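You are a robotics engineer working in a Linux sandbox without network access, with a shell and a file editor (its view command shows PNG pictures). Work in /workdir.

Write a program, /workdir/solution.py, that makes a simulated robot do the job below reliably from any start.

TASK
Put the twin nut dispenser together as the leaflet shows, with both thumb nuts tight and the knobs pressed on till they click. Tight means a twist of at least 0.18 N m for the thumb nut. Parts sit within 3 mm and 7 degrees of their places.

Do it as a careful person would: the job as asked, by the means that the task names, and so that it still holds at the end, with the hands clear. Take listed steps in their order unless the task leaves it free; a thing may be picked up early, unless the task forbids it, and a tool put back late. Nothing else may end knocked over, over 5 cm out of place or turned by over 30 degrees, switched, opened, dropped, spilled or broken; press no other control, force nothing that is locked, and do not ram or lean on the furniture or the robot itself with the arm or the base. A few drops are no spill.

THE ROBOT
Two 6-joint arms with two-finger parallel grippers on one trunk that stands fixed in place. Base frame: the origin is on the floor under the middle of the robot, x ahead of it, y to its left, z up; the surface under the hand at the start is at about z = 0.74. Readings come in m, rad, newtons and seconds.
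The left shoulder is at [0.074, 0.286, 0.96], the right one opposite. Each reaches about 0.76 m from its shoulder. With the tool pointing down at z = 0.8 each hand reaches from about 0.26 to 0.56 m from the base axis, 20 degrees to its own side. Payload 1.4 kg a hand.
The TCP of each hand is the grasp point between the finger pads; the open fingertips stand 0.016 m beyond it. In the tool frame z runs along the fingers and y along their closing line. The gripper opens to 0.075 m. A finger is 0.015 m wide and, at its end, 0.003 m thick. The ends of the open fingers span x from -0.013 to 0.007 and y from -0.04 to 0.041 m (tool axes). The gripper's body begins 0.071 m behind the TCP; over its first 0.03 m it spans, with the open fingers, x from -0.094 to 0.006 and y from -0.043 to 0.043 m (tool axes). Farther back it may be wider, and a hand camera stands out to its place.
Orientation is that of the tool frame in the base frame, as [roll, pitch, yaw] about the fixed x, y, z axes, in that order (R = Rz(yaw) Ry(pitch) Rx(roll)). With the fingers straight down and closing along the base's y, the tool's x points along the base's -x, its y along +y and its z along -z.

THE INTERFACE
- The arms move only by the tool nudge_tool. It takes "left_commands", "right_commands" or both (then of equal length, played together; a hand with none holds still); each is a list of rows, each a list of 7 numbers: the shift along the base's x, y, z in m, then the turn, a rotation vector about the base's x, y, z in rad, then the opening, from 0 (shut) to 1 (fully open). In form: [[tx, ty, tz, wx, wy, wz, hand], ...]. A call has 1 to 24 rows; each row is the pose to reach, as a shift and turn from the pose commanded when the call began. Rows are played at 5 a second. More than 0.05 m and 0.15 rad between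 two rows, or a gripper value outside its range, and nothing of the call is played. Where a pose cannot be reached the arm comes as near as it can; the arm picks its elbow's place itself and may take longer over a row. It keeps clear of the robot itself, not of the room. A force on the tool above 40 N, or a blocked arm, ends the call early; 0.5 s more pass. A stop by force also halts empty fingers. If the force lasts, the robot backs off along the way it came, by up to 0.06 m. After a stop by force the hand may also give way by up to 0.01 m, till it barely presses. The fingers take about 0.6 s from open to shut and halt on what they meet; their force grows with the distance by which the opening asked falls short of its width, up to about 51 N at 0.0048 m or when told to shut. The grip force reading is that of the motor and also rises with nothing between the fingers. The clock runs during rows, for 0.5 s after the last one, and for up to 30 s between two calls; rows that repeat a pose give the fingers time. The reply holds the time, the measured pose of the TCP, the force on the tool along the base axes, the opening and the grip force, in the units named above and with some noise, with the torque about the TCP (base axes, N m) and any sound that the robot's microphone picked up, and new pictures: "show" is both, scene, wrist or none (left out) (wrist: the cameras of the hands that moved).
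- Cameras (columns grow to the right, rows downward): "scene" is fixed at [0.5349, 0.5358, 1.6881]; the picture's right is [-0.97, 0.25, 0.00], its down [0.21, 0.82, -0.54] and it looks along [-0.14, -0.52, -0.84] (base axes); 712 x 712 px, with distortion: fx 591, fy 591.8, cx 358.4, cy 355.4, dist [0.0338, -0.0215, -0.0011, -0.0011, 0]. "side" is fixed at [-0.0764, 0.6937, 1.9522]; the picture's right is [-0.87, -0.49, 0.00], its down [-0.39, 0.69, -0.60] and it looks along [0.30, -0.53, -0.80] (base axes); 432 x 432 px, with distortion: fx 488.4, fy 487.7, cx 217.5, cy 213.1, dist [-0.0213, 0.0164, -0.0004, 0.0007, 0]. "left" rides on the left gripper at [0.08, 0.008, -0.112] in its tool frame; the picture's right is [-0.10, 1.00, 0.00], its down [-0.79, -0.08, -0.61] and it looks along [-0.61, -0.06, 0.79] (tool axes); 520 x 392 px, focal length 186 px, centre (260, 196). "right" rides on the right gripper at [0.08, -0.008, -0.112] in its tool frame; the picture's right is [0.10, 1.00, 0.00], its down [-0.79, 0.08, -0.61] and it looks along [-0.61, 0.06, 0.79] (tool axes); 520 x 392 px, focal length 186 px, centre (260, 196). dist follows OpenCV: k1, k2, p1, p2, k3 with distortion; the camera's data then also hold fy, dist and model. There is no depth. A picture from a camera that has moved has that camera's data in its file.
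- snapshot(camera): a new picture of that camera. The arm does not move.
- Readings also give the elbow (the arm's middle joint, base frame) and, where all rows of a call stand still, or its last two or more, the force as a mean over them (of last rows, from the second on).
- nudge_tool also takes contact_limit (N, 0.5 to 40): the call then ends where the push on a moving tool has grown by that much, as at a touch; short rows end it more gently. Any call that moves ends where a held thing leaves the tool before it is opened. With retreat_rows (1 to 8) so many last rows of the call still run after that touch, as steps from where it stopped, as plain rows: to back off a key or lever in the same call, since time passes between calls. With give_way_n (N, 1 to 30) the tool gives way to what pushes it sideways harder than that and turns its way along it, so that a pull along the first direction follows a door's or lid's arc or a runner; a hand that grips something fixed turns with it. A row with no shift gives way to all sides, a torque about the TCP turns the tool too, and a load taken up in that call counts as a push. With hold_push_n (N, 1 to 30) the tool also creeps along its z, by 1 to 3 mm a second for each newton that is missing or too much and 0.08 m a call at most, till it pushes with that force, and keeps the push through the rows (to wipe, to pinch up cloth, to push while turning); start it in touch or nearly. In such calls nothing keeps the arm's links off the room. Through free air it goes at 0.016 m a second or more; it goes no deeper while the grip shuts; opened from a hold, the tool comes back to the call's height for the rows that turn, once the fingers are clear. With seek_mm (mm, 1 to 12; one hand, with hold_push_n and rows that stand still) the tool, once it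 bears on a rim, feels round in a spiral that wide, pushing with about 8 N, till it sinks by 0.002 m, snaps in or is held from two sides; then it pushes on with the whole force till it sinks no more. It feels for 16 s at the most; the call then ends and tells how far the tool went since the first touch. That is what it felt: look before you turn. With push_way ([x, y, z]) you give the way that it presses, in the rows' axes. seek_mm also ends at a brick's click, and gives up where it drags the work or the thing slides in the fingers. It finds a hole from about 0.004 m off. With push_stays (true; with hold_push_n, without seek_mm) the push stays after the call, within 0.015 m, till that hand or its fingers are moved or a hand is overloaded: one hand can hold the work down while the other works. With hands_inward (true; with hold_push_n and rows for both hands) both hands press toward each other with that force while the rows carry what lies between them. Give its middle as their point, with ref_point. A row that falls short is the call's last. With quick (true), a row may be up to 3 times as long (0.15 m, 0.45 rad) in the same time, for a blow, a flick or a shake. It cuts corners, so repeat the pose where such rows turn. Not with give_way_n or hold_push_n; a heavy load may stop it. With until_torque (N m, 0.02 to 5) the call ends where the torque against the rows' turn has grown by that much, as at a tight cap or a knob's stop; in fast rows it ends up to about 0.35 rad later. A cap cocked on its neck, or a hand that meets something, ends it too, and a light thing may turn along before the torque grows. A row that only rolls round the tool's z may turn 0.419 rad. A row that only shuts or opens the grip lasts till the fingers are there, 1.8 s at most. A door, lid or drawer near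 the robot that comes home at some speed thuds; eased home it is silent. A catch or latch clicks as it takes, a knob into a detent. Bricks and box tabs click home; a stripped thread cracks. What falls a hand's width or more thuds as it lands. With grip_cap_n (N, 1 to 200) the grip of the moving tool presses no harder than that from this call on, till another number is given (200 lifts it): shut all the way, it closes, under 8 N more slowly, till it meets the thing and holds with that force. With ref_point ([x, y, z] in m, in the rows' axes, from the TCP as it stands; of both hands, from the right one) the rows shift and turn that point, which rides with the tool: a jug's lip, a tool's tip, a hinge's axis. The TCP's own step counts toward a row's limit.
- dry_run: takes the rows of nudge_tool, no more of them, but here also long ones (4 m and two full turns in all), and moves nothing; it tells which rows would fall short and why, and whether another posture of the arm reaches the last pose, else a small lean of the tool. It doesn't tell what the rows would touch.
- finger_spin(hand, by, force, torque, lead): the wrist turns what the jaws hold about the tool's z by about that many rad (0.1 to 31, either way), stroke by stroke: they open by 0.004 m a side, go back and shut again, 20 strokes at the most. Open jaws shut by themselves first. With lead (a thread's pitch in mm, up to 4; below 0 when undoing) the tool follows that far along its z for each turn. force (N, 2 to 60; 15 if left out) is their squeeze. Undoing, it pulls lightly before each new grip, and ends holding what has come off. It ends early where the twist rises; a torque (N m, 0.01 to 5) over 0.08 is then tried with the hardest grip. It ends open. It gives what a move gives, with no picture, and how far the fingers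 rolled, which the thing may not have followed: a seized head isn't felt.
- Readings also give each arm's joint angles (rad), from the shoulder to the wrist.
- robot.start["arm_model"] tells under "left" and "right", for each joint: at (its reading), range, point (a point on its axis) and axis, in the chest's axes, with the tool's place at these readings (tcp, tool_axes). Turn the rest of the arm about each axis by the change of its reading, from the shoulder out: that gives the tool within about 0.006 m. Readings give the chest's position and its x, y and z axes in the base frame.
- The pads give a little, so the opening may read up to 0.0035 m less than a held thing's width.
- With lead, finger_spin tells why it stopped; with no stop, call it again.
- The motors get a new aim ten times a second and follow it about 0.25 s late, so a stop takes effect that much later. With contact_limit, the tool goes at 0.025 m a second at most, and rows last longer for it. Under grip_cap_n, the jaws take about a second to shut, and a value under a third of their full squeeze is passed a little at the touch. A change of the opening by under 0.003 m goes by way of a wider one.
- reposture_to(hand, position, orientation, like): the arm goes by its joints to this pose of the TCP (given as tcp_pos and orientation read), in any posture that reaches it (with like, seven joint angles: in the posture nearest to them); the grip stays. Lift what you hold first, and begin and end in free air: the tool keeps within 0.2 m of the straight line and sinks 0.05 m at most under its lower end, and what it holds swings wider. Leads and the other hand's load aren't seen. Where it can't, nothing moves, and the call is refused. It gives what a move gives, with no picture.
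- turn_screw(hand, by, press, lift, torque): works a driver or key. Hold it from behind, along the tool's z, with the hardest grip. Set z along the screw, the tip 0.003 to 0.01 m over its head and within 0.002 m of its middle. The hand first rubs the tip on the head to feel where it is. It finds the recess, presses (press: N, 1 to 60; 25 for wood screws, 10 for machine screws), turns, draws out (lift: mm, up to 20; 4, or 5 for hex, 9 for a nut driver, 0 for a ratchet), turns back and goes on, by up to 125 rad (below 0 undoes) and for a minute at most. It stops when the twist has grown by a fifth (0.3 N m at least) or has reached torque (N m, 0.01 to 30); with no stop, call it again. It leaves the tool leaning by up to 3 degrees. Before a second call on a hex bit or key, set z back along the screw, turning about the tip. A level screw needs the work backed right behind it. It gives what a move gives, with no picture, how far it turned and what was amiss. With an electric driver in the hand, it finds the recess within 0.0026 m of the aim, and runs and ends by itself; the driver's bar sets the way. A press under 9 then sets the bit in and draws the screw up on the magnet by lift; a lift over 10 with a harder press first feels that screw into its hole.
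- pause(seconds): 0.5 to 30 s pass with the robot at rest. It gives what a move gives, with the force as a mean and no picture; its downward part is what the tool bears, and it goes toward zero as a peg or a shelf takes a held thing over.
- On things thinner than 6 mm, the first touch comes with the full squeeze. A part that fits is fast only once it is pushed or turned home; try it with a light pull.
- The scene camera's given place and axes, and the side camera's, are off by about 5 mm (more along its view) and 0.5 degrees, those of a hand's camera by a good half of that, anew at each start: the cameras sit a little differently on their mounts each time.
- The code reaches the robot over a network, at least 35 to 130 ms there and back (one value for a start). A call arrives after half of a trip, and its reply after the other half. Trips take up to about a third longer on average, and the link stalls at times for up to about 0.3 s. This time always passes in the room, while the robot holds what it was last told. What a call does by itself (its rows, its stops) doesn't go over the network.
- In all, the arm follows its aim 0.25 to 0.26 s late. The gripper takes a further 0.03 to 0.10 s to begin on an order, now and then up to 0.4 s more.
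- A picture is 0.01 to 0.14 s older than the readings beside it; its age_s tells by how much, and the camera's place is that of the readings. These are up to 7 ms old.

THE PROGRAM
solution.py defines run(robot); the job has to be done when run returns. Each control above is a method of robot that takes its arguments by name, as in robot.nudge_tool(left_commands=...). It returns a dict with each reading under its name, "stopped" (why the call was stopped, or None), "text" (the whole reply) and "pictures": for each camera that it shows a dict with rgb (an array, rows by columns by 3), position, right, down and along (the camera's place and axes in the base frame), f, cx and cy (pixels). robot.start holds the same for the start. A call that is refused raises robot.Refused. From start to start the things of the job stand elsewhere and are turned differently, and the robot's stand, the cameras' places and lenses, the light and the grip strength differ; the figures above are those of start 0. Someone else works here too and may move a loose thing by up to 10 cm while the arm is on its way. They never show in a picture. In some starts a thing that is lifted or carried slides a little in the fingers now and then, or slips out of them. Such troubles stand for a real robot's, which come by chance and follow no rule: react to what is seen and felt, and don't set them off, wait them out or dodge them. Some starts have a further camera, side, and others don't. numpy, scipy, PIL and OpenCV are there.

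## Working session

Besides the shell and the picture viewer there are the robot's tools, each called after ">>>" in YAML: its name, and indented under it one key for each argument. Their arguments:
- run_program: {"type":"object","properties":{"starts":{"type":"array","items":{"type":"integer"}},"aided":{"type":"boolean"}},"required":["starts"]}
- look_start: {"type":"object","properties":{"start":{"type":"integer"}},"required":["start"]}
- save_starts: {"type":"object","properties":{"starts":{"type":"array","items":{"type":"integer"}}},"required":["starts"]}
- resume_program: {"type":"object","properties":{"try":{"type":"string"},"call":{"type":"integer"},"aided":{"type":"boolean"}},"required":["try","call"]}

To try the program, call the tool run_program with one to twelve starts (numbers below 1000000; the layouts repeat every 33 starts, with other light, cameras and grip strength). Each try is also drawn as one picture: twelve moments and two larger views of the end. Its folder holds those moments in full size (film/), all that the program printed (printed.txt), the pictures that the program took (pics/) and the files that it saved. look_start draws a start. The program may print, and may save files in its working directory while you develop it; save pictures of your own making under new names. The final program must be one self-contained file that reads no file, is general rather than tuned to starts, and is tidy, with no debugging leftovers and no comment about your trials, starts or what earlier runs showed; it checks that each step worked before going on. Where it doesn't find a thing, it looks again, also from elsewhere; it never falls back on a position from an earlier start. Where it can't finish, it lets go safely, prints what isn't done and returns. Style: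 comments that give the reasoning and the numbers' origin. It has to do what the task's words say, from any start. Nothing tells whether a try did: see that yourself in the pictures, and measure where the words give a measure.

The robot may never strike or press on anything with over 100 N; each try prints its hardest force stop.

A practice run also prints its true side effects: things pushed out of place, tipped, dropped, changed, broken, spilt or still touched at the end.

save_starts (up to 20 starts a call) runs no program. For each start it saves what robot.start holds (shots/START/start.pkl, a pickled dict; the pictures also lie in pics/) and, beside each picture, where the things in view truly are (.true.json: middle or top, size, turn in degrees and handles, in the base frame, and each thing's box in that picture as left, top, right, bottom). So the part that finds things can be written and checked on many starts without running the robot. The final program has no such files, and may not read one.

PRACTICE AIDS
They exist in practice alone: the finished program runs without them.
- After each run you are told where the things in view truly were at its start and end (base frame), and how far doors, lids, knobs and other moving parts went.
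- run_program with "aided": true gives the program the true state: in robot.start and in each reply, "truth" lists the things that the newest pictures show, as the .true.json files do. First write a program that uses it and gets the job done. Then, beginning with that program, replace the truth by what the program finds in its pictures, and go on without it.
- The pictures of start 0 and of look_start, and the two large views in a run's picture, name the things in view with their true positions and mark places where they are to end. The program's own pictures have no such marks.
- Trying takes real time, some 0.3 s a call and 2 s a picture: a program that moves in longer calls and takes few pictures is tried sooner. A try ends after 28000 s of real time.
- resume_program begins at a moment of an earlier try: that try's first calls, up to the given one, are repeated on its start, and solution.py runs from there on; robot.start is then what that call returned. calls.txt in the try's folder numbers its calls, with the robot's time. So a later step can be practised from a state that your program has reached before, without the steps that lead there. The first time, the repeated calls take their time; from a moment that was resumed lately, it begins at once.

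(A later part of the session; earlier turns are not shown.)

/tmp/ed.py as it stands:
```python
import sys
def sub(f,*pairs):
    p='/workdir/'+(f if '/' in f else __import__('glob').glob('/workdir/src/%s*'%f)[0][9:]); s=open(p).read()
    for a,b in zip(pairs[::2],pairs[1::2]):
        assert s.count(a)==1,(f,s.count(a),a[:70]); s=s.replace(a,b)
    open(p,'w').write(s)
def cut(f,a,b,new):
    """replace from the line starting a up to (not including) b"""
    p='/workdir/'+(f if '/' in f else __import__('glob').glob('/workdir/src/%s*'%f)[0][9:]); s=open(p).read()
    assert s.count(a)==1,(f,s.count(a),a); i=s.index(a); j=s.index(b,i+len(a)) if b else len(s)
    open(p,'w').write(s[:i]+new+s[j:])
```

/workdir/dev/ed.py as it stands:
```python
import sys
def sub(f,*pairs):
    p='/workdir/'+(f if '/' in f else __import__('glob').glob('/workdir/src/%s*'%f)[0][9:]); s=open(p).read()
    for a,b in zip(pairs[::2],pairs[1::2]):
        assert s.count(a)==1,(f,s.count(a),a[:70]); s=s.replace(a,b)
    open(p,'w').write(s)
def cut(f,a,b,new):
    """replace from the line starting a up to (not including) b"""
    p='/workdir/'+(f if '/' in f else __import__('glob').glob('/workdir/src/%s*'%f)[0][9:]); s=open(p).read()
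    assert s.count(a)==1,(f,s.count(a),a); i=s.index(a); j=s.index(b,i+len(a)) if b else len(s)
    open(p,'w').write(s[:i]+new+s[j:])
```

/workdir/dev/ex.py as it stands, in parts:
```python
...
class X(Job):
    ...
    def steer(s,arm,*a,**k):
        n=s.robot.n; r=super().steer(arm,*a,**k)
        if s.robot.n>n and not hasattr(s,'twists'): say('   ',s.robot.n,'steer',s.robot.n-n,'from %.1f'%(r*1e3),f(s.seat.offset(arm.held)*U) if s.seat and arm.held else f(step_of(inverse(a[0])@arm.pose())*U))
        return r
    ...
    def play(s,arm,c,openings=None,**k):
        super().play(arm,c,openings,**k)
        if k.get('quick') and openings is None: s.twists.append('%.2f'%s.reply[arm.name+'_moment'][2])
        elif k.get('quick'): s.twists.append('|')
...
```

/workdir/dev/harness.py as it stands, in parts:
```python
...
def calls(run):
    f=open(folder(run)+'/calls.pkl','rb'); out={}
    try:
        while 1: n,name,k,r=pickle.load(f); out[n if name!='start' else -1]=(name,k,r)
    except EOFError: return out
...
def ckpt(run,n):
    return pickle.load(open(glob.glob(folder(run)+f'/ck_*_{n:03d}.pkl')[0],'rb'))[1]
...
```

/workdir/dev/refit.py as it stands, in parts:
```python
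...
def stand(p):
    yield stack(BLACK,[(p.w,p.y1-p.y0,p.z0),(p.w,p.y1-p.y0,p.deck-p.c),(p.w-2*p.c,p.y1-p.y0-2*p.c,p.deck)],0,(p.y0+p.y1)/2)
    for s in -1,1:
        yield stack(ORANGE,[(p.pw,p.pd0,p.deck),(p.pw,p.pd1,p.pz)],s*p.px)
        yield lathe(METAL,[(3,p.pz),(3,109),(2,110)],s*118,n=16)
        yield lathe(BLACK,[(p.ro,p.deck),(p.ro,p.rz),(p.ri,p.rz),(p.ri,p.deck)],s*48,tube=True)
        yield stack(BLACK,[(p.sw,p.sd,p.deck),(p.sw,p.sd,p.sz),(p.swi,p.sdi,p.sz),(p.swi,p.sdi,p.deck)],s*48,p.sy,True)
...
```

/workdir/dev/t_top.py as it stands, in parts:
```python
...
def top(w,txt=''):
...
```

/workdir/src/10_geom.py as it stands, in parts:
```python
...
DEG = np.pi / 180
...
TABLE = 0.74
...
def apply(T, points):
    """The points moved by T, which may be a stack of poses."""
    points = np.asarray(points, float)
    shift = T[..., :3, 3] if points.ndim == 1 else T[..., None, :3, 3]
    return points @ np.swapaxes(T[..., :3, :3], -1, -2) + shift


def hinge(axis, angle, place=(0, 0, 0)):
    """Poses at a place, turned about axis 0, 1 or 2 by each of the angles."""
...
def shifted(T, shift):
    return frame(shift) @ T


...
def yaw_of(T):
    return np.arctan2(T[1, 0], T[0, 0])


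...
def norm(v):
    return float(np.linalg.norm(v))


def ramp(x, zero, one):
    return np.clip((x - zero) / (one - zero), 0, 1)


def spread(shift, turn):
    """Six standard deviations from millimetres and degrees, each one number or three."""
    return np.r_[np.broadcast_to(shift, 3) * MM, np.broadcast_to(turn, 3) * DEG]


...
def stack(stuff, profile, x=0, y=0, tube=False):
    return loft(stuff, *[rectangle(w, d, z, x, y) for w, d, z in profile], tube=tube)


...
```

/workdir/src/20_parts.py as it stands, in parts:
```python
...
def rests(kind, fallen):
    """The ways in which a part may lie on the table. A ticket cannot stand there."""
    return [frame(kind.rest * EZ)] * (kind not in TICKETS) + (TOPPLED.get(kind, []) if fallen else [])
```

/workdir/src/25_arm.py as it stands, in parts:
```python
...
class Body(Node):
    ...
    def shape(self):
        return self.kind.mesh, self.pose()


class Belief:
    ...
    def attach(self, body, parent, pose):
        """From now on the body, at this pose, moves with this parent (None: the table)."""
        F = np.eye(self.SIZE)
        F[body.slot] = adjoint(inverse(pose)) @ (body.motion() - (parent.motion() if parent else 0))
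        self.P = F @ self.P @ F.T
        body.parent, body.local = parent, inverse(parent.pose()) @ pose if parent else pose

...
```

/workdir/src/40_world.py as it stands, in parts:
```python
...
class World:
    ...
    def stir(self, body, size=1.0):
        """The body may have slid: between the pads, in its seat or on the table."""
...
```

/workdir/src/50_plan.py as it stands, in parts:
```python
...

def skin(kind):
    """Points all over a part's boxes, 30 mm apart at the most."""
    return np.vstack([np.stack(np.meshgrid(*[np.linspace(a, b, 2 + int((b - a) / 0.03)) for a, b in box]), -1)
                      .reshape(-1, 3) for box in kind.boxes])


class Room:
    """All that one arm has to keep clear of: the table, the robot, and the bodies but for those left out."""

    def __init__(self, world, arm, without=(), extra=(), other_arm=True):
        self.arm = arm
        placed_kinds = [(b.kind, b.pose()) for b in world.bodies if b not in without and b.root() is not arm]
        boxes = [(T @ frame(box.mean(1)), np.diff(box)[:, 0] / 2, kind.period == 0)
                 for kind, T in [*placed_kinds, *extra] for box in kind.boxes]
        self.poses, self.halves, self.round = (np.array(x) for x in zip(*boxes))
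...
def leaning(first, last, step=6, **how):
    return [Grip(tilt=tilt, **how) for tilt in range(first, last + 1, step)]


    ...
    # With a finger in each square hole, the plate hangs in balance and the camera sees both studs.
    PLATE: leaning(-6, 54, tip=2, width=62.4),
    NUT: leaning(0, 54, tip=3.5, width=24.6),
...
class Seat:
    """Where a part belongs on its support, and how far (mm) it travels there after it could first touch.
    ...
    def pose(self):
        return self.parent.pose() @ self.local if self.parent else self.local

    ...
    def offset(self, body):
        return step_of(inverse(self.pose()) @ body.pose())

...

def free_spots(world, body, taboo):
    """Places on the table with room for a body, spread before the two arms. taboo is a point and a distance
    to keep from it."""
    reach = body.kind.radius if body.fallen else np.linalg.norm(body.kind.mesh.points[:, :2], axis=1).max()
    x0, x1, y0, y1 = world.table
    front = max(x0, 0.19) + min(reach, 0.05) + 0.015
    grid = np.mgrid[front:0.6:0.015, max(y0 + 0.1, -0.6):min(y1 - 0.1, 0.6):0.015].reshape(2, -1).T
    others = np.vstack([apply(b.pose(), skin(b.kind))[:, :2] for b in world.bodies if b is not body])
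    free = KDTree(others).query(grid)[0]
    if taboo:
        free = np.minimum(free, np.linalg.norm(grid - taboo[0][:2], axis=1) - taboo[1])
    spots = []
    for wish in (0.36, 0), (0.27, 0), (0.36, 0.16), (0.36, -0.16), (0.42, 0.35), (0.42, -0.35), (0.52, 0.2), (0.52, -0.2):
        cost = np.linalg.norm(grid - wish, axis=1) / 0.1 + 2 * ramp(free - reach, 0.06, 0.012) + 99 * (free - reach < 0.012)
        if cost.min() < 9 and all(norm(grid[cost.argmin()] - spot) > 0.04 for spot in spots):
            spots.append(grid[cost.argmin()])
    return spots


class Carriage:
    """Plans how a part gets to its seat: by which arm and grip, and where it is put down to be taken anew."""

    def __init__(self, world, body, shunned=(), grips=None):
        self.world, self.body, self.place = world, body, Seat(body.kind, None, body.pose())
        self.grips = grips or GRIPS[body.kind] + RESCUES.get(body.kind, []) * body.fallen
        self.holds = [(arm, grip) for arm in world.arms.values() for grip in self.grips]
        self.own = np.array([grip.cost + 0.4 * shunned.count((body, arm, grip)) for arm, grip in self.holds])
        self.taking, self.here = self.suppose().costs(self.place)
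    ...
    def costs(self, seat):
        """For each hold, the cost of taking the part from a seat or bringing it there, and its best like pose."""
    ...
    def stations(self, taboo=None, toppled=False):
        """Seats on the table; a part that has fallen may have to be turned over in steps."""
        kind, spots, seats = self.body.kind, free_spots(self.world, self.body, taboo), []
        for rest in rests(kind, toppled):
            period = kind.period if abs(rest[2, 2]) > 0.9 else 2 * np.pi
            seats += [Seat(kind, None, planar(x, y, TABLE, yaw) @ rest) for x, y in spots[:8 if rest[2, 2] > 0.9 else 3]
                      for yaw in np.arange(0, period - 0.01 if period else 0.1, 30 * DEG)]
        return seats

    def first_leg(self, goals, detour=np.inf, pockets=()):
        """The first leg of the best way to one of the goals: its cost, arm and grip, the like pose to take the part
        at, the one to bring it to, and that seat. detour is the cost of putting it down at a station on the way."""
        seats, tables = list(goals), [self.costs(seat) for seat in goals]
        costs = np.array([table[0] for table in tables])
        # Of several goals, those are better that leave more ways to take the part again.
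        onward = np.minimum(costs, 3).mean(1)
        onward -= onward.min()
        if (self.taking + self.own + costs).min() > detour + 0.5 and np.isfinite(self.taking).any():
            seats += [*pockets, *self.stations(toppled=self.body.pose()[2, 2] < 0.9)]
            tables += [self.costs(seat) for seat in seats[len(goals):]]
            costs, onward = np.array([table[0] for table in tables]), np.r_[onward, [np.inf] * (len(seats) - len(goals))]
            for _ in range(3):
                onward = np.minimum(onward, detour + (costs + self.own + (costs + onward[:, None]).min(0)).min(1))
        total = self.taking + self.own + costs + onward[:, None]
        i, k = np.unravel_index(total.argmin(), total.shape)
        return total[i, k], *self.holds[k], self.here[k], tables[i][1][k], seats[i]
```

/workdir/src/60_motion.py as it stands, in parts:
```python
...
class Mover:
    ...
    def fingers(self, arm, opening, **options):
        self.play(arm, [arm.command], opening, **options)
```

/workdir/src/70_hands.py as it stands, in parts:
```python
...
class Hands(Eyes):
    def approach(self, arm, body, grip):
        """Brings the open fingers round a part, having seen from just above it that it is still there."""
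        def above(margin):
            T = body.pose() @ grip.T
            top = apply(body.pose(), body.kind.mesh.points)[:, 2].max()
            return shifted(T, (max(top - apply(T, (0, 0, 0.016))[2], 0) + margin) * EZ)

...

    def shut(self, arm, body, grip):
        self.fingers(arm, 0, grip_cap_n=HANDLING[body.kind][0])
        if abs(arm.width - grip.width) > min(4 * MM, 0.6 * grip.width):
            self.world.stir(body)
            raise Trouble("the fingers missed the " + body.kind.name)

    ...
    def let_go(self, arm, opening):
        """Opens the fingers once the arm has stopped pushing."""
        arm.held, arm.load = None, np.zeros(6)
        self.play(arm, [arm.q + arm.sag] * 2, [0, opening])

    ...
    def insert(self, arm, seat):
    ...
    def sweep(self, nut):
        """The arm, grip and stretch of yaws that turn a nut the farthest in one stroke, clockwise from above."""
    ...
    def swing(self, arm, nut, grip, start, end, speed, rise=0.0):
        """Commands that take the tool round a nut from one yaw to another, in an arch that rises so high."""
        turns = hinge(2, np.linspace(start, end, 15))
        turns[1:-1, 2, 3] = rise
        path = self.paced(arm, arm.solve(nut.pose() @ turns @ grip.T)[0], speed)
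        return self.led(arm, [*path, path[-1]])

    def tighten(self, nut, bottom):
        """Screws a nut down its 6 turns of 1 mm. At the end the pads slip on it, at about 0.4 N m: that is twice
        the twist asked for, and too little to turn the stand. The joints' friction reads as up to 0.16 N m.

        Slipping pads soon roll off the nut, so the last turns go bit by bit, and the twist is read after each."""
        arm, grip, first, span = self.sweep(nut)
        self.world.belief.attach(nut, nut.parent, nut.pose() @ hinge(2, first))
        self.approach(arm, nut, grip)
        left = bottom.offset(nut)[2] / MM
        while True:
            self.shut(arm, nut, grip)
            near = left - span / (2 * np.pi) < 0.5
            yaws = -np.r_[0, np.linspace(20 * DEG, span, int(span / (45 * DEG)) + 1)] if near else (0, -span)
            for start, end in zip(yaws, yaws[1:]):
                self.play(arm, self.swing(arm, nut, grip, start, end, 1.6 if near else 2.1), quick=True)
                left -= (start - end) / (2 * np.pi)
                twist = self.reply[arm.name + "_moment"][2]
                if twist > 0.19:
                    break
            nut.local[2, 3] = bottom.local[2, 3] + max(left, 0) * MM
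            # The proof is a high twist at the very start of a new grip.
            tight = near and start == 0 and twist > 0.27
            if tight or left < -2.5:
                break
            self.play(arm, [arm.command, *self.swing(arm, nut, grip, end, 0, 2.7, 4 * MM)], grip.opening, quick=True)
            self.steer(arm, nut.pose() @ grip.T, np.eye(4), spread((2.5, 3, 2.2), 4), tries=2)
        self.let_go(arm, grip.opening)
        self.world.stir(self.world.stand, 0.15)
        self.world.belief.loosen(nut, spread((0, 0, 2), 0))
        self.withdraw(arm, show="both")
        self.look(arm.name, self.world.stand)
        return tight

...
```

```bash
cd /workdir; sed -n 100,150p runs/027_start30/log.txt | cut -c1-250; grep -A14 "== screw" runs/027_start29/log.txt | cut -c1-250 | head -60; python3 - <<'E'
import sys; sys.path.insert(0,'dev')
from harness import *
def show(run,a,b,arm):
    C=calls(run)
    for n in range(a,b):
        name,k,r=C[n]
        if 'time_s' not in r: continue
        rows=k.get(arm+'_commands')
        print(n,'%.1f'%r['time_s'],len(rows) if rows else name,'open %.2f'%rows[-1][6] if rows else '',np.array(r[arm+'_tcp_pos'])*1e3,'yaw %.0f'%(r[arm+'_orientation'][2]/DEG),'w %.1f'%(r[arm+'_width']*1e3),'g',r[arm+'_grasp_force'],r[arm+'_wrist_force'],r[arm+'_moment'],r.get('heard') or '',(r['stopped'] or '')[:140])
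show('027_30',226,242,'right')
E
```

```text
== thumb nut call 202 t 392.9 cpu 37
  pick thumb nut right tilt 42 w 24.6 at [0.665 -0.404 0.748] trust 0.99
    204 look nut 0.92  
    207 look nut 1.00  
    width 23.2 in hand [3.6 0.1 1.5 -0.2 1.2 0.2]
    208 look nut 0.96 stand 0.97 off [-2.6 0.7 22.9 -1.4 0.4 0.0] 
    210 steer 1 from 4.6 [-0.2 2.2 12.1 0.2 0.2 -0.3]
    211 look nut 0.97 stand 0.92 off [-1.3 2.5 12.5 0.3 0.4 -0.1] 
    212 steer 1 from 3.0 [-0.5 1.1 11.5 -0.0 -0.5 0.9]
    213 RUB from [-0.2 -0.1 5.4 -0.7 -0.5 0.9]
    214 enter True [0.1 -2.1 2.3 -1.3 -0.5 0.8]
    215 look nut 0.99 stand 0.97 off [0.3 -1.4 -0.0 -1.3 -0.1 0.2] 
    sink True
    leave
    217 look nut 0.99 off [0.3 -0.3 -0.1 1.0 -1.0 -0.1] 
== screw call 217 t 423.4 cpu 41
  sweep right 42 135.0
    218 look nut 0.93  
  STOP 237 stopped in row 4 (right hand): the force on the tool passed its limit at 40 N (the readings are from after the stop); the commanded pose is now the measured one
  TROUBLE 238 stopped in row 4 (right hand): the force on the tool passed its limit at 40 N (the readings are from after the stop); the commanded pose is now the measured one
    twists 0.08 | 0.09 | 0.04 | 0.05 | 0.05 | 0.06
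    240 regain
== screw call 240 t 480.9 cpu 42
  sweep right 42 135.0
    241 look nut 0.98  
    320 look stand 0.98  e-t(abs) [-2.5 3.8 1.7]
    twists 0.08 | 0.05 | 0.03 | 0.07 | 0.05 | 0.06 | 0.04 | 0.09 | 0.09 0.06 0.09 0.07 | 0.05 0.05 0.08 0.09 | 0.04 0.06 0.10 0.03 | 0.06 0.07 0.05 0.03 | 0.09 0.08 0.08 0.05 | 0.08 0.23 | 0.39
    nut [-118.3 0.0 98.0] 
== turn call 320 t 640.6 cpu 44
  twirl left 42 0.0624 12 of 23 [0.572 -0.013] [0.502 -0.033]
    322 look stand 0.97  e-t(abs) [-2.7 3.5 1.7]
    326 steer 3 from 3.2 [-2.7 0.7 0.9 -0.0 -0.0 -0.1]
    328 lag [-21.2 -5.6 -3.8 1.6 2.6 -1.8] wrench [-0.9 0.2 12.9 0.1 0.3 -0.8] [11.4, -2.5, -13.7] [-0.39, 0.34, 0.74] w 62.0
    329 lag [-15.8 2.0 -3.3 2.3 2.3 -1.4] wrench [-1.7 -0.4 12.4 0.1 0.2 -0.8] [7.6, -4.4, -11.8] [-0.05, 0.4, 0.83] w 62.0
    330 lag [-6.7 -2.9 -2.8 0.9 0.6 -2.1] wrench [-2.6 -0.2 11.8 0.1 -0.2 -0.9] [-1.0, 4.4, -12.4] [-0.37, 0.34, 0.88] w 62.3
    331 lag [-3.3 -6.0 -4.7 -1.5 2.5 0.4] wrench [-2.8 -0.0 11.5 -0.1 -0.3 -1.1] [-7.6, 5.8, -9.0] [0.3, -0.94, 1.07] w 63.9
  STOP 332 stopped in row 4 (left hand): the held thing left the tool; the commanded pose is now the measured one
  TROUBLE 333 stopped in row 4 (left hand): the held thing left the tool; the commanded pose is now the measured one
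    337 regain
== turn call 337 t 674.9 cpu 45
  twirl left 42 0.054 15 of 15 [0.510 -0.025] [0.480 -0.025]
    338 look stand -1.00  e-t(abs) [-1.8 -2.9 1.7]
    341 lag [-10.5 -0.8 -3.2 0.3 2.7 -1.6] wrench [-1.0 0.1 12.9 0.3 0.1 -0.7] [8.1, -5.7, -13.1] [-0.1, 0.2, 0.97] w 56.4
    342 lag [-9.4 -0.0 -3.1 0.6 2.1 -1.9] wrench [-1.6 -0.4 12.7 0.4 0.1 -0.7] [6.2, -4.8, -11.1] [0.08, -0.01, 1.12] w 56.1
    343 lag [-7.9 -0.6 -3.8 0.3 1.4 -2.1] wrench [-1.9 -0.4 12.3 0.3 -0.1 -0.9] [8.3, -2.7, -14.8] [-0.06, 0.19, 1.08] w 56.1
    344 lag [-4.4 1.2 -3.5 0.3 1.2 -0.7] wrench [-2.2 -0.3 12.1 0.2 -0.1 -1.1] [4.3, -1.7, -15.0] [-0.04, 0.17, 1.06] w 56.1
    345 lag [4.0 0.5 -3.3 0.1 0.7 0.8] wrench [-2.4 -0.1 11.8 0.1 -0.2 -1.2] [-7.0, 2.0, -7.5] [0.15, -0.47, 1.26] w 56.1
    346 lag [1.1 -5.4 -3.8 -0.6 0.6 -0.5] wrench [-2.3 -0.3 11.4 -0.0 -0.3 -1.1] [-5.0, 5.1, -10.3] [0.14, -0.29, 1.06] w 56.1
    347 lag [-3.3 -5.3 -4.4 -0.6 0.7 -0.6] wrench [-2.1 -1.0 11.2 -0.2 -0.3 -1.0] [-5.5, 5.9, -12.1] [0.1, -0.21, 1.04] w 55.8
    350 look stand -1.00  e-t(abs) [-3.6 3.3 1.8]
    350 look stand -1.00  e-t(abs) [-3.3 3.0 1.8]
== screw call 63 t 130.0 cpu 31
  sweep left 0 210.0
    64 look nut 0.95  e-t [-0.2 -0.7 -0.1] tilt 0
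    109 look stand -1.00  e-t(abs) [6.6 4.1 1.7]
    twists 0.04 | 0.05 | 0.05 | 0.07 | 0.05 | 0.04 | 0.03 | 0.06 | 0.10 | 0.04 0.02 0.09 0.06 0.06 | 0.05 0.08 0.57 | 0.46
    nut [-118.4 0.6 98.0] e-t [-0.5 -0.6 -0.1] tilt 0
== thumb nut call 109 t 259.5 cpu 32
  pick thumb nut left tilt 18 w 24.6 at [0.564 0.262 0.748] trust 0.95
    110 look nut 1.00  
    113 look nut 1.00  
    width 25.0 in hand [0.7 0.0 -1.1 0.1 0.6 -0.0]
    114 look nut 1.00 stand 0.88 off [-2.4 -1.9 22.9 -1.1 0.7 0.6] 
    116 steer 1 from 4.5 [-0.5 2.9 10.7 0.3 -0.1 0.1]
    117 look nut 0.98 stand 0.83 off [0.2 3.1 10.9 0.2 0.0 0.1] 
    121 steer 4 from 2.0 [0.2 1.6 11.4 -0.1 0.4 -0.9]
--
== screw call 132 t 294.6 cpu 38
  sweep left 0 210.0
    133 look nut 0.99  
  STOP 177 stopped in row 7 (left hand): the held thing left the tool; the commanded pose is now the measured one
  TROUBLE 178 stopped in row 7 (left hand): the held thing left the tool; the commanded pose is now the measured one
    twists 0.03 | 0.06 | 0.08 | 0.03 | 0.04 | 0.02 | 0.05 | 0.11 | 0.06 | 0.06 0.05 0.06 0.03 0.04 | 0.07 0.08 0.41 | 0.07 0.14
    182 regain
== screw call 182 t 433.0 cpu 39
  sweep left 0 210.0
    183 look nut 0.90  
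    189 look stand 0.97  e-t(abs) [6.2 4.5 1.7]
    twists 0.46
    nut [118.1 0.6 97.9] 
== housing call 189 t 445.4 cpu 40
  pick housing left tilt 6 w 58.0 at [0.320 0.157 0.771] trust 0.96
    191 look housing 1.00  e-t(abs) [7.1 3.4 0.4]
    194 look housing 0.99  e-t [-0.8 -1.1 0.6] tilt 0
    width 57.5 in hand [0.8 -0.3 0.3 0.3 0.6 0.1]
    195 look housing 0.95 stand 0.97 off [-0.6 0.2 39.5 0.4 0.3 -0.4] e-t [0.3 -0.7 0.2] tilt 1
    197 look housing 0.98 stand 0.97 off [-0.8 -0.1 28.5 0.1 0.2 0.1] e-t [1.0 0.2 1.2] tilt 0
    198 steer 1 from 2.6 [-0.7 2.2 27.1 0.7 0.4 0.4]
    199 RUB from [-0.4 2.1 22.8 0.3 0.4 0.4]
226 446.7 1 open 0.00 [ 556.6 -138.6  861.3] yaw -98 w 24.8 g 30.4 [-5.6, -0.4, 0.4] [0.0, -0.04, -0.07]  
227 449.8 13 open 0.00 [ 553.1 -127.   865.2] yaw 129 w 24.5 g 29.1 [-5.6, -3.8, 0.1] [-0.07, 0.19, 0.04]  
228 453.0 12 open 0.59 [ 558.7 -138.8  860.9] yaw -99 w 44.6 g 0.0 [-4.6, -0.6, 0.2] [-0.03, -0.02, -0.03]  
229 454.5 1 open 0.00 [ 556.7 -138.4  860.4] yaw -98 w 24.2 g 30.8 [-5.4, 0.1, 0.1] [0.01, -0.05, -0.03]  
230 457.7 13 open 0.00 [ 553.4 -127.7  863.9] yaw 128 w 23.6 g 28.2 [-4.0, -4.0, -0.1] [-0.03, 0.26, 0.05]  
231 460.8 12 open 0.59 [ 557.3 -139.3  860.1] yaw -99 w 44.6 g 0.0 [-4.9, -0.2, 0.5] [-0.07, -0.03, -0.01]  
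232 462.2 1 open 0.00 [ 556.4 -139.1  860. ] yaw -98 w 24.8 g 29.7 [-4.8, 0.6, -0.2] [-0.09, 0.05, -0.04]  
233 465.3 13 open 0.00 [ 553.1 -126.8  864.1] yaw 129 w 24.5 g 29.4 [-5.5, -3.8, -0.2] [-0.04, 0.18, 0.05]  
234 468.6 12 open 0.59 [ 557.4 -138.4  859.7] yaw -99 w 44.6 g 0.0 [-5.9, -0.2, -0.2] [0.0, -0.01, -0.05]  
235 470.2 1 open 0.00 [ 556.8 -137.8  860.1] yaw -98 w 23.9 g 29.1 [-5.0, 0.6, -0.3] [-0.1, -0.11, -0.01]  
236 473.3 13 open 0.00 [ 553.5 -127.6  863.8] yaw 129 w 23.2 g 27.3 [-3.8, -3.1, -0.2] [-0.06, 0.33, 0.06]  
237 474.7 12 open 0.59 [ 553.7 -128.8  864.1] yaw 129 w 44.3 g 0.0 [-5.1, -3.3, -1.2] [0.03, -0.01, -0.01]  stopped in row 4 (right hand): the force on the tool passed its limit at 40 N (the readings are from after the stop); the commanded pose is 
238 475.7 pause  [ 552.2 -129.8  863.9] yaw 129 w 44.3 g 0.2 [-5.6, -3.3, -0.5] [-0.01, -0.01, 0.01]  
239 479.7 17 open 0.59 [ 223.8 -412.2 1045.1] yaw 146 w 44.3 g 0.1 [2.2, -0.4, 1.7] [-0.06, 0.01, -0.06]  
240 480.9 3 open 0.59 [ 260.6 -405.2 1045. ] yaw 155 w 44.3 g 0.1 [-1.5, 1.2, -1.2] [0.0, 0.05, -0.04]  
241 485.9 21 open 0.59 [ 553.5 -137.9  893.8] yaw -98 w 44.3 g 0.1 [-6.2, -1.0, -1.1] [-0.05, 0.02, -0.05]  
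```

```bash
cd /workdir; python3 - <<'E'
import sys; sys.path.insert(0,'dev')
from ed import *
cut('70','    def tighten(self, nut, bottom):','        self.let_go(arm, grip.opening)\n        self.world.stir(self.world.stand, 0.15)',
'''    def tighten(self, nut, bottom):
        """Screws a nut down its 6 turns of 1 mm, till the twist is 0.25 N m more than the joints' friction shows.
        The pads slip on its knurl at 0.2 to 0.6 N m, which is too little to turn the stand or strip the thread.

        Slipping pads soon roll off the nut, so the last turns go bit by bit, and the twist is read after each."""
        arm, grip, first, span = self.sweep(nut)
        self.world.belief.attach(nut, nut.parent, nut.pose() @ hinge(2, first))
        self.approach(arm, nut, grip)
        left, twists, slips = bottom.offset(nut)[2] / MM, [], 0
        # In an arm that is stretched out, fast joints read as a large force.
        pace = 1 - 0.25 * ramp(grip.tilt, 24, 42)
        while True:
            # After a slip, the pads press harder and stop at another place of the knurl.
            self.shut(arm, nut, grip, 3 * min(slips, 3))
            near, width = slips or left - span / (2 * np.pi) < 0.5, arm.width
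            yaws = np.linspace((20, 28, 13)[slips % 3] * DEG, span, int(span / (45 * DEG)) + 1) if near else [span]
            for start, end in zip([0, *yaws], yaws):
                self.play(arm, self.swing(arm, nut, grip, -start, -end, 1.6 if near else 2.1), quick=True)
                left -= (end - start) / (2 * np.pi)
                twists.append(self.reply[arm.name + "_moment"][2])
                if twists[-1] > 0.19 or arm.width < width - 1.8 * MM:
                    slips += 1
                    break
            nut.local[2, 3] = bottom.local[2, 3] + max(left, 0) * MM
            tight = twists[-1] > 0.25 + np.clip(np.median(twists), 0.06, 0.11)
            if tight or left < -2.5 or slips > 15:
                break
            self.play(arm, [arm.command, *self.swing(arm, nut, grip, -end, 0, 2.7 * pace, 4 * MM)], grip.opening, quick=True)
            self.steer(arm, nut.pose() @ grip.T, np.eye(4), spread((2.5, 3, 2.2), 4), tries=2)
''')
sub('70','''    def shut(self, arm, body, grip):
        self.fingers(arm, 0, grip_cap_n=HANDLING[body.kind][0])''','''    def shut(self, arm, body, grip, harder=0):
        self.fingers(arm, 0, grip_cap_n=HANDLING[body.kind][0] + harder)''')
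E
cat > /tmp/p.py <<'E'
import sys; sys.path.insert(0,'/workdir/dev')
from harness import *
for run,n in (('027_23',36),('027_18',41)):
    d=ckpt(run,n); w=d['world']; seat=d['steps'][1][0]; b=w.of(PLATE)[0]
    print(run,'stand',w.stand.pose()[:2,3],yaw_of(w.stand.pose())/DEG,'plate',b.pose()[:2,3],yaw_of(b.pose())/DEG)
    p=Carriage(w,b); c=p.costs(seat)[0]
    for (a,g),x,y in zip(p.holds,p.taking,c): print(' ',a.name,g.tilt,'%.1f %.1f'%(x,y),end=';')
    print(); print(free_spots(w,b,None))
    from t_top import top
    cv2.imwrite('/workdir/v/top%d.png'%n,top(w))
E
cat dev/t_top.py; python3 /tmp/p.py
```

```text
from t_plan import *
def top(w,txt=''):
    k=520; im=np.full((int(.95*k),int(1.7*k),3),255,np.uint8)
    P=lambda p:np.c_[(0.85-p[...,1])*k,(0.95-p[...,0])*k].astype(np.int32)
    x0,x1=w.table[:2]; cv2.rectangle(im,tuple(P(np.array([[x0,1]]))[0].tolist()),tuple(P(np.array([[x1,-1]]))[0].tolist()),(240,230,200),-1)
    for a in w.arms.values():
        for r in .2,.4,.6,.7: cv2.circle(im,tuple(P(a.foot[None])[0].tolist()),int(r*k),(200,200,200),1)
    col={BLACK:(0,0,0),ORANGE:(255,120,0),METAL:(130,130,150),WHITE:(190,190,190),BLUE:(0,0,255),RED:(255,0,0),GREEN:(0,160,0),CLEAR:(120,220,255),VAGUE:(150,110,60),WOOD:(150,110,60),YELLOW:(255,255,0)}
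    for b in w.bodies:
        for pts,_,st in b.kind.solids:
            h=cv2.convexHull(P(apply(b.pose(),pts*MM))); cv2.polylines(im,[h],True,col[st],1 if b.kind in(LEAFLET,STAND) else 2)
    cv2.putText(im,str(txt),(5,25),0,.8,(0,0,0),2)
    return im
if __name__=='__main__':
    grid([top(setup(int(s)).world,s) for s in sys.argv[1:]],2)
027_23 stand [ 0.487 -0.051] -87.58090145044176 plate [ 0.283 -0.057] 89.76236887632035
  left -6 0.8 inf;  left 0 0.8 inf;  left 6 inf inf;  left 12 inf inf;  left 18 inf inf;  left 24 inf inf;  left 30 inf 0.9;  left 36 inf 0.2;  left 42 inf 0.1;  left 48 inf 0.1;  left 54 inf 0.1;  right -6 0.7 inf;  right 0 0.8 inf;  right 6 inf 2.5;  right 12 inf 0.4;  right 18 inf 0.0;  right 24 inf 0.0;  right 30 inf 0.0;  right 36 inf 0.0;  right 42 inf 0.0;  right 48 inf 0.0;  right 54 inf 0.0;
[array([0.595, 0.45 ])]
027_18 stand [0.437 0.007] -67.7716647181921 plate [0.268 0.006] 90.38578391088144
  left -6 0.8 inf;  left 0 inf inf;  left 6 inf 1.4;  left 12 inf 0.5;  left 18 inf 0.1;  left 24 inf 0.1;  left 30 inf 0.1;  left 36 inf 0.1;  left 42 inf 0.1;  left 48 inf 0.2;  left 54 inf 0.2;  right -6 0.8 inf;  right 0 inf inf;  right 6 inf inf;  right 12 inf 0.7;  right 18 inf 0.0;  right 24 inf 0.0;  right 30 inf 0.0;  right 36 inf 0.0;  right 42 inf 0.0;  right 48 inf 0.0;  right 54 inf 0.0;
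[array([ 0.585, -0.6  ])]
```

```bash
cd /workdir; python3 -c "
import cv2,numpy as np
cv2.imwrite('v/a.png',np.vstack([cv2.imread('v/top36.png'),cv2.imread('v/top41.png')])[...,::-1])"; cat dev/mock.py dev/t_plan.py
```

```text
from ex import *
from t_plan import setup
class Refused(Exception): pass
class Mock:
    Refused=Refused
    def __init__(s,st):
        s.start=load(st); s.n=0; s.t=0; s.truth={}; s.last=s.start; s.nl=0
    def bind(s,j):
        s.j=j; s.cmd={n:a.told.copy() for n,a in j.world.arms.items()}; s.q={n:a.q.copy() for n,a in j.world.arms.items()}; s.w={n:OPEN for n in s.q}; s.turns=0; s.rng=np.random.default_rng(0); s.worst=(9,)
    def nudge_tool(s,left_commands=None,right_commands=None,show='none',quick=False,grip_cap_n=None):
        r={'stopped':None,'pictures':{},'text':''}; s.n+=1; j=s.j
        for n,rows in(('left',left_commands),('right',right_commands)):
            a=j.world.arms[n]
            if rows:
                R=np.array(rows); assert 1<=len(R)<=24 and np.isfinite(R).all(); D=np.diff(np.vstack([np.zeros(7),R]),axis=0); k=3 if quick else 1
                assert np.linalg.norm(D[:,:3],axis=1).max()<=.05*k and np.linalg.norm(D[:,3:6],axis=1).max()<=.15*k,'row too long'
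                s.t+=.2*len(R)+.6; Q=[]
                for row in R:
                    c,spare=angles(a.side,nudged(s.cmd[n],row[:6]))
                    if spare<-1e-4 or (c<LIMITS[:,0]).any() or (c>LIMITS[:,1]).any(): say('  SHORT',s.n,spare,c); j.troubles.append('short %d'%s.n)
                    b=BAND+SCATTER*s.rng.standard_normal(6); s.q[n]=np.where(abs(c-s.q[n])>b,c-np.sign(c-s.q[n])*b,s.q[n]); Q.append(s.q[n])
                s.cmd[n]=nudged(s.cmd[n],R[-1,:6]); s.w[n]=max(R[-1,6]*OPEN,j.gw if R[-1,6]==0 else 0)
                if a.held and a.held.kind is KNOB and j.seat and j.seat.offset(a.held)[2]<.003: r['heard']='snap'
                s.turns+=norm(R[-1,3:6])*(quick and R[-1,6]==0)
            T=links(a.side,s.q[n])[5]; r[n+'_tcp_pos']=T[:3,3]; r[n+'_orientation']=Rotation.from_matrix(T[:3,:3]).as_euler('xyz'); r[n+'_width']=s.w[n]
            r[n+'_moment']=[0,0,.4*(s.turns>6.3*2*np.pi)]; r[n+'_wrist_force']=[0,0,0]
        r['time_s']=s.t; s.last=r; return r
class M(X):
    gw=0
    def look(s,camera,*w,**k): s.view=None; return {}
    def survey(s): [s.world.view(n,s.robot.start['pictures'][n]) for n in s.world.arms]; s.both([polar(arm,*PARK) for arm in s.world.arms.values()])
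    def locate(s,b,needed=True):
        for x in b:
            if x.middle()[2]>.5 and not x.parent: x.trust=1
    def shut(s,arm,body,grip): s.gw=grip.width; super().shut(arm,body,grip)
    def sweep(s,nut): r=super().sweep(nut); s.span=r[3]; return r
    def advance(s,seats):
        for x in seats:
            for b in s.world.of(x.kind):
                if b not in s.world.bodies and b.middle()[2]<.5 and not x.body: b.parent,b.local=x.parent,x.local; x.body=b; return
        s.guard(Job.advance,s,seats)
    def face_front(s): s.guard(Job.face_front,s)
    def screw(s,seat): s.twists=[]; s.robot.turns=0; s.guard(Job.screw,s,seat)
def brief():
    import re; out=[]
    for l in open('log.txt'):
        m=re.match(r'  pick (.*) (left|right) tilt (-?\d+)',l)
        if m: out.append(m[1].split()[-1][:3]+'.'+m[2][0]+m[3])
        elif 'put down' in l: out[-1]+='>'
        elif 'twirl' in l: out.append('T('+' '.join(l.split()[1:7])+')')
        elif 'set aside' in l: out.append('A')
        elif 'raked' in l: out.append('RAKE'+l.split()[1][0])
        elif ' draw' in l: out.append('D'+l[6:-1].replace(' ',','))
    return ' '.join(out)
World.review=lambda *a:False
if __name__=='__main__':
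  for st in map(int,sys.argv[1:]):
    os.makedirs(f'/tmp/m{st}',exist_ok=True); os.chdir(f'/tmp/m{st}'); open('log.txt','w')
    j0=setup(st); r=Mock(st); j=M(r); vars(j).update({k:v for k,v in vars(j0).items() if k!='robot'}); r.bind(j); j.troubles=[]; t0=time.time()
    try: j.assemble(); j.finish(); msg='DONE'
    except Trouble as t: msg='FAILED '+str(t)
    print(st,msg,sum(s.body is not None for s in j.seats),'t %.0f calls %d cpu %.0f'%(r.t,r.n,time.time()-t0),sorted(set(j.troubles))[:5],brief(),flush=True)
from core import *
LAY=pickle.load(open('/workdir/dev/layouts.pkl','rb'))
class Fake:
    def __init__(s,st): s.start=load(st)
def setup(st):
    j=Job(Fake(st)); w=j.world; used=[]
    L=list(LAY[st]); TB=true_bodies(truth(st))
    for name,T in L:
        b=next((b for b in w.kit if b.kind.name==name and b not in used),None)
        if b is None: continue
        used.append(b)
        if b.kind in TICKETS:
            if b.kind is RED_TICKET or not w.rack.trust: w.rack.local=T@inverse(b.local); w.rack.trust=1
        else: b.local=T; b.trust=1
    lf=w.of(LEAFLET)[0]; x=lf.pose()[0,3] if lf.trust else w.stand.pose()[0,3]+.12
    w.table=np.array([x-.39,x+.25,-1,1])
    return j
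if __name__=='__main__':
  for st in map(int,sys.argv[1:]):
    j=setup(st); w=j.world; line=[]; t0=time.time()
    for seats in j.steps():
        j.seats+=seats
        for k in range(12):
            empty=[s for s in seats if not s.body]
            if not empty: break
            un=[(b,s) for s in empty for b in j.loose(s.kind) if b not in w.bodies]
            if un:
                b,s=un[0]; b.parent,b.local=s.parent,s.local; s.body=b; line.append('?'); continue
            plan,seat=j.match(empty); b=plan.body
            try:
                arm,g,here,there,final=plan.first_leg(seat,3+2*j.detours.count(b))
                c=plan.direct(seat)
                line.append('%s%s%d%s'%(b.kind.name.split()[-1][:3]+':' if not j.detours.count(b) else '',arm.name[0],g.tilt,('(%.1f)'%c if c>2 else '') if final else ' >'))
            except Trouble:
                final=True; there=seat.pose(); line.append('**%s(take %.1f put %.1f r %.2f)**'%(b.kind.name,plan.taking.min(),plan.placing(seat)[0].min(),min(norm((b.middle()-a.foot)[:2]) for a in w.arms.values())))
            if final:
                b.parent,b.local=seat.parent,inverse(seat.parent.pose())@there; seat.body=b
                if b.kind is NUT:
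                    try: a,g,f,sp=j.sweep(b); line.append('[%s%d %d]'%(a.name[0],g.tilt,sp/DEG))
                    except Trouble: line.append('**sweep**')
            else: b.parent,b.local=None,there; j.detours.append(b)
    print(st,'%.0fs'%(time.time()-t0),w.stand.pose()[:2,3].round(2),round(yaw_of(w.stand.pose())/DEG),*line,flush=True)
```

View /workdir/v/a.png

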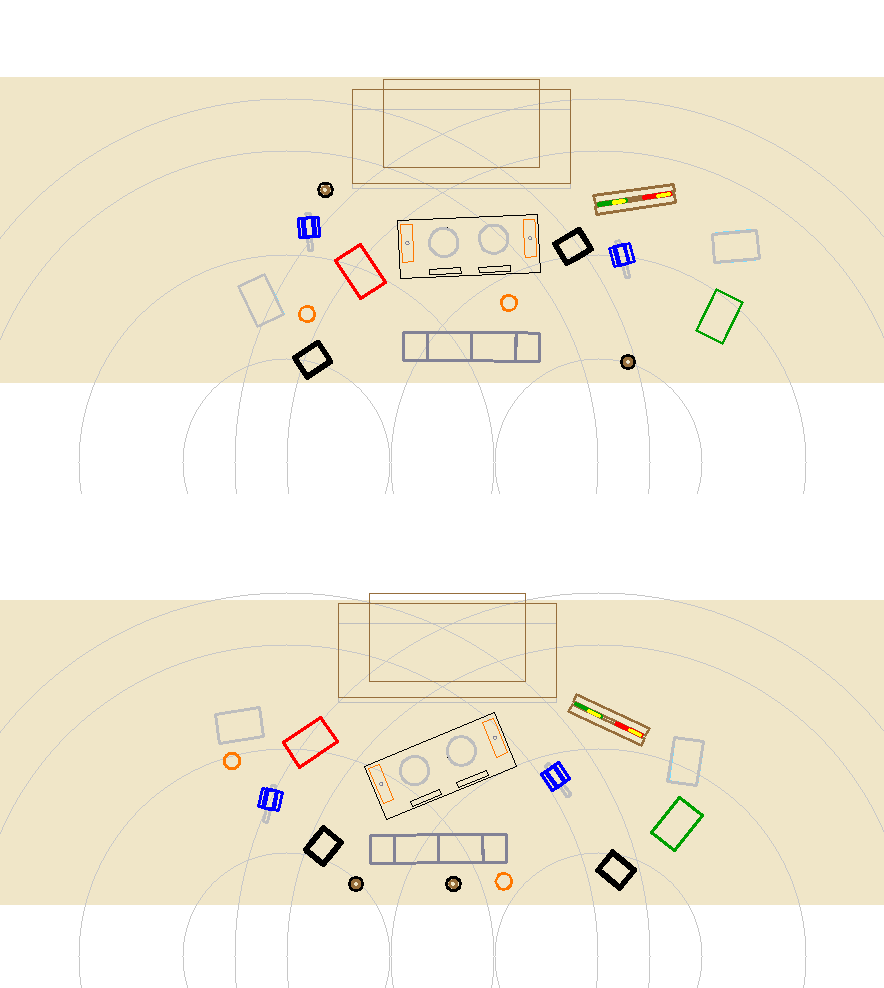

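```bash
cd /workdir; python3 - <<'E'
import sys; sys.path.insert(0,'dev')
from ed import *
cut('50','def skin(kind):','class Room:','''def skin(kind, step=0.03):
    """Points all over a part's boxes, a step apart at the most."""
    return np.vstack([np.stack(np.meshgrid(*[np.linspace(a, b, 2 + int((b - a) / step)) for a, b in box]), -1)
                      .reshape(-1, 3) for box in kind.boxes])


def footprint(kind, pose):
    """Points all over a part as it is seen from above."""
    return np.unique(apply(pose, skin(kind, 0.014))[:, :2].round(3), axis=0)


''')
cut('50','def free_spots(world, body, taboo):','class Carriage:','''def free_spots(world, others, shape, taboo):
    """Places on the table, spread before the two arms, where a footprint has room between the others (a tree of points).
    taboo is a point and a distance to keep from it."""
    x0, x1, y0, y1 = world.table
    front = max(x0, 0.19) - shape[:, 0].min() + 0.015
    grid = np.mgrid[front:0.6:0.015, max(y0 + 0.1, -0.6):min(y1 - 0.1, 0.6):0.015].reshape(2, -1).T
    points = grid[:, None] + shape
    free = others.query(points, distance_upper_bound=0.06)[0].min(1)
    if taboo:
        free = np.minimum(free, np.linalg.norm(points - taboo[0][:2], axis=2).min(1) - taboo[1])
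    spots = []
    for wish in (0.36, 0), (0.27, 0), (0.36, 0.16), (0.36, -0.16), (0.42, 0.35), (0.42, -0.35), (0.52, 0.2), (0.52, -0.2):
        cost = np.linalg.norm(grid - wish, axis=1) / 0.1 + 2 * ramp(free, 0.06, 0.014) + 99 * (free < 0.014)
        if cost.min() < 9 and all(norm(grid[cost.argmin()] - spot) > 0.04 for spot in spots):
            spots.append(grid[cost.argmin()])
    return spots


''')
cut('50','        kind, spots, seats = self.body.kind, free_spots','    def first_leg','''        kind, seats = self.body.kind, []
        others = KDTree(np.vstack([footprint(b.kind, b.pose()) for b in self.world.bodies if b is not self.body]))
        for rest in rests(kind, toppled):
            period = kind.period if abs(rest[2, 2]) > 0.9 else 2 * np.pi
            for T in hinge(2, np.arange(0, period - 0.01 if period else 0.1, 30 * DEG)) @ rest:
                spots = free_spots(self.world, others, footprint(kind, T), taboo)
                seats += [Seat(kind, None, shifted(T, (x, y, TABLE))) for x, y in spots[:8 if rest[2, 2] > 0.9 else 3]]
        return seats

''')
sub('50','''    PLATE: leaning(-6, 54, tip=2, width=62.4),''','''    PLATE: leaning(-6, 54, tip=2, width=62.4) + leaning(-6, 48, tip=2, width=54, yaw=0, clumsy=5),''')
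sub('dev/mock.py','def shut(s,arm,body,grip): s.gw=grip.width; super().shut(arm,body,grip)','def shut(s,arm,body,grip,*a): s.gw=grip.width; super().shut(arm,body,grip,*a)')
E
grep -n "def shifted" -A6 src/10_geom.py
cat > /tmp/p.py <<'E'
import sys; sys.path.insert(0,'/workdir/dev')
from harness import *
for run,n in (('027_23',36),('027_18',41)):
    d=ckpt(run,n); w=d['world']; seat=d['steps'][1][0]; b=w.of(PLATE)[0]
    p=Carriage(w,b); c=p.costs(seat)[0]
    for (a,g),x,y in zip(p.holds,p.taking,c): print(' ',a.name[0],g.tilt,'%.1f %.1f'%(x,y),end=';')
    t0=time.time(); print(); S=p.stations(); print(len(S),time.time()-t0)
    r=p.first_leg([seat],3); print(r[0],r[1].name,r[2].tilt,r[2].width,r[4][:3,3],yaw_of(r[4])/DEG,r[5] is seat,time.time()-t0)
E
python3 /tmp/p.py
```

```text
80:def shifted(T, shift):
81-    return frame(shift) @ T
82-
83-
84-def nudged(T, step):
85-    """T shifted by step[:3] and turned about its own origin by step[3:], both in the outer axes."""
86-    return frame(T[:3, 3] + step[:3], rot(step[3:]) @ T[:3, :3])
  l -6 0.8 inf;  l 0 0.8 inf;  l 6 inf inf;  l 12 inf inf;  l 18 inf inf;  l 24 inf inf;  l 30 inf 0.9;  l 36 inf 0.2;  l 42 inf 0.1;  l 48 inf 0.1;  l 54 inf 0.1;  l -6 0.7 inf;  l 0 0.7 inf;  l 6 0.7 inf;  l 12 0.7 inf;  l 18 0.7 inf;  l 24 0.6 inf;  l 30 0.6 6.3;  l 36 0.6 5.5;  l 42 0.6 5.1;  l 48 0.6 5.1;  r -6 0.7 inf;  r 0 0.8 inf;  r 6 inf 2.5;  r 12 inf 0.4;  r 18 inf 0.0;  r 24 inf 0.0;  r 30 inf 0.0;  r 36 inf 0.0;  r 42 inf 0.0;  r 48 inf 0.0;  r 54 inf 0.0;  r -6 0.7 5.8;  r 0 0.8 6.1;  r 6 0.7 6.7;  r 12 0.7 5.8;  r 18 0.7 5.3;  r 24 0.7 5.1;  r 30 0.7 5.1;  r 36 0.7 5.1;  r 42 0.7 5.2;  r 48 0.7 5.2;
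19 0.2584495544433594
5.134559140220855 left 30 0.054 [ 0.319 -0.21   0.74 ] -60.00000000000002 False 0.6562817096710205
  l -6 0.8 inf;  l 0 inf inf;  l 6 inf 1.4;  l 12 inf 0.5;  l 18 inf 0.1;  l 24 inf 0.1;  l 30 inf 0.1;  l 36 inf 0.1;  l 42 inf 0.1;  l 48 inf 0.2;  l 54 inf 0.2;  l -6 0.8 inf;  l 0 0.8 inf;  l 6 0.8 6.7;  l 12 0.7 5.3;  l 18 0.7 5.0;  l 24 0.7 5.0;  l 30 0.7 5.0;  l 36 0.7 5.0;  l 42 0.7 5.0;  l 48 0.7 5.0;  r -6 0.8 inf;  r 0 inf inf;  r 6 inf inf;  r 12 inf 0.7;  r 18 inf 0.0;  r 24 inf 0.0;  r 30 inf 0.0;  r 36 inf 0.0;  r 42 inf 0.0;  r 48 inf 0.0;  r 54 inf 0.0;  r -6 0.8 5.7;  r 0 0.8 6.2;  r 6 0.8 7.2;  r 12 0.7 6.7;  r 18 0.7 6.0;  r 24 0.7 5.6;  r 30 0.7 5.4;  r 36 0.7 5.3;  r 42 0.7 5.3;  r 48 0.7 5.2;
17 0.30376267433166504
5.173363378082685 right 18 0.054 [ 0.366 -0.6    0.74 ] 0.0 False 0.7526779174804688
```

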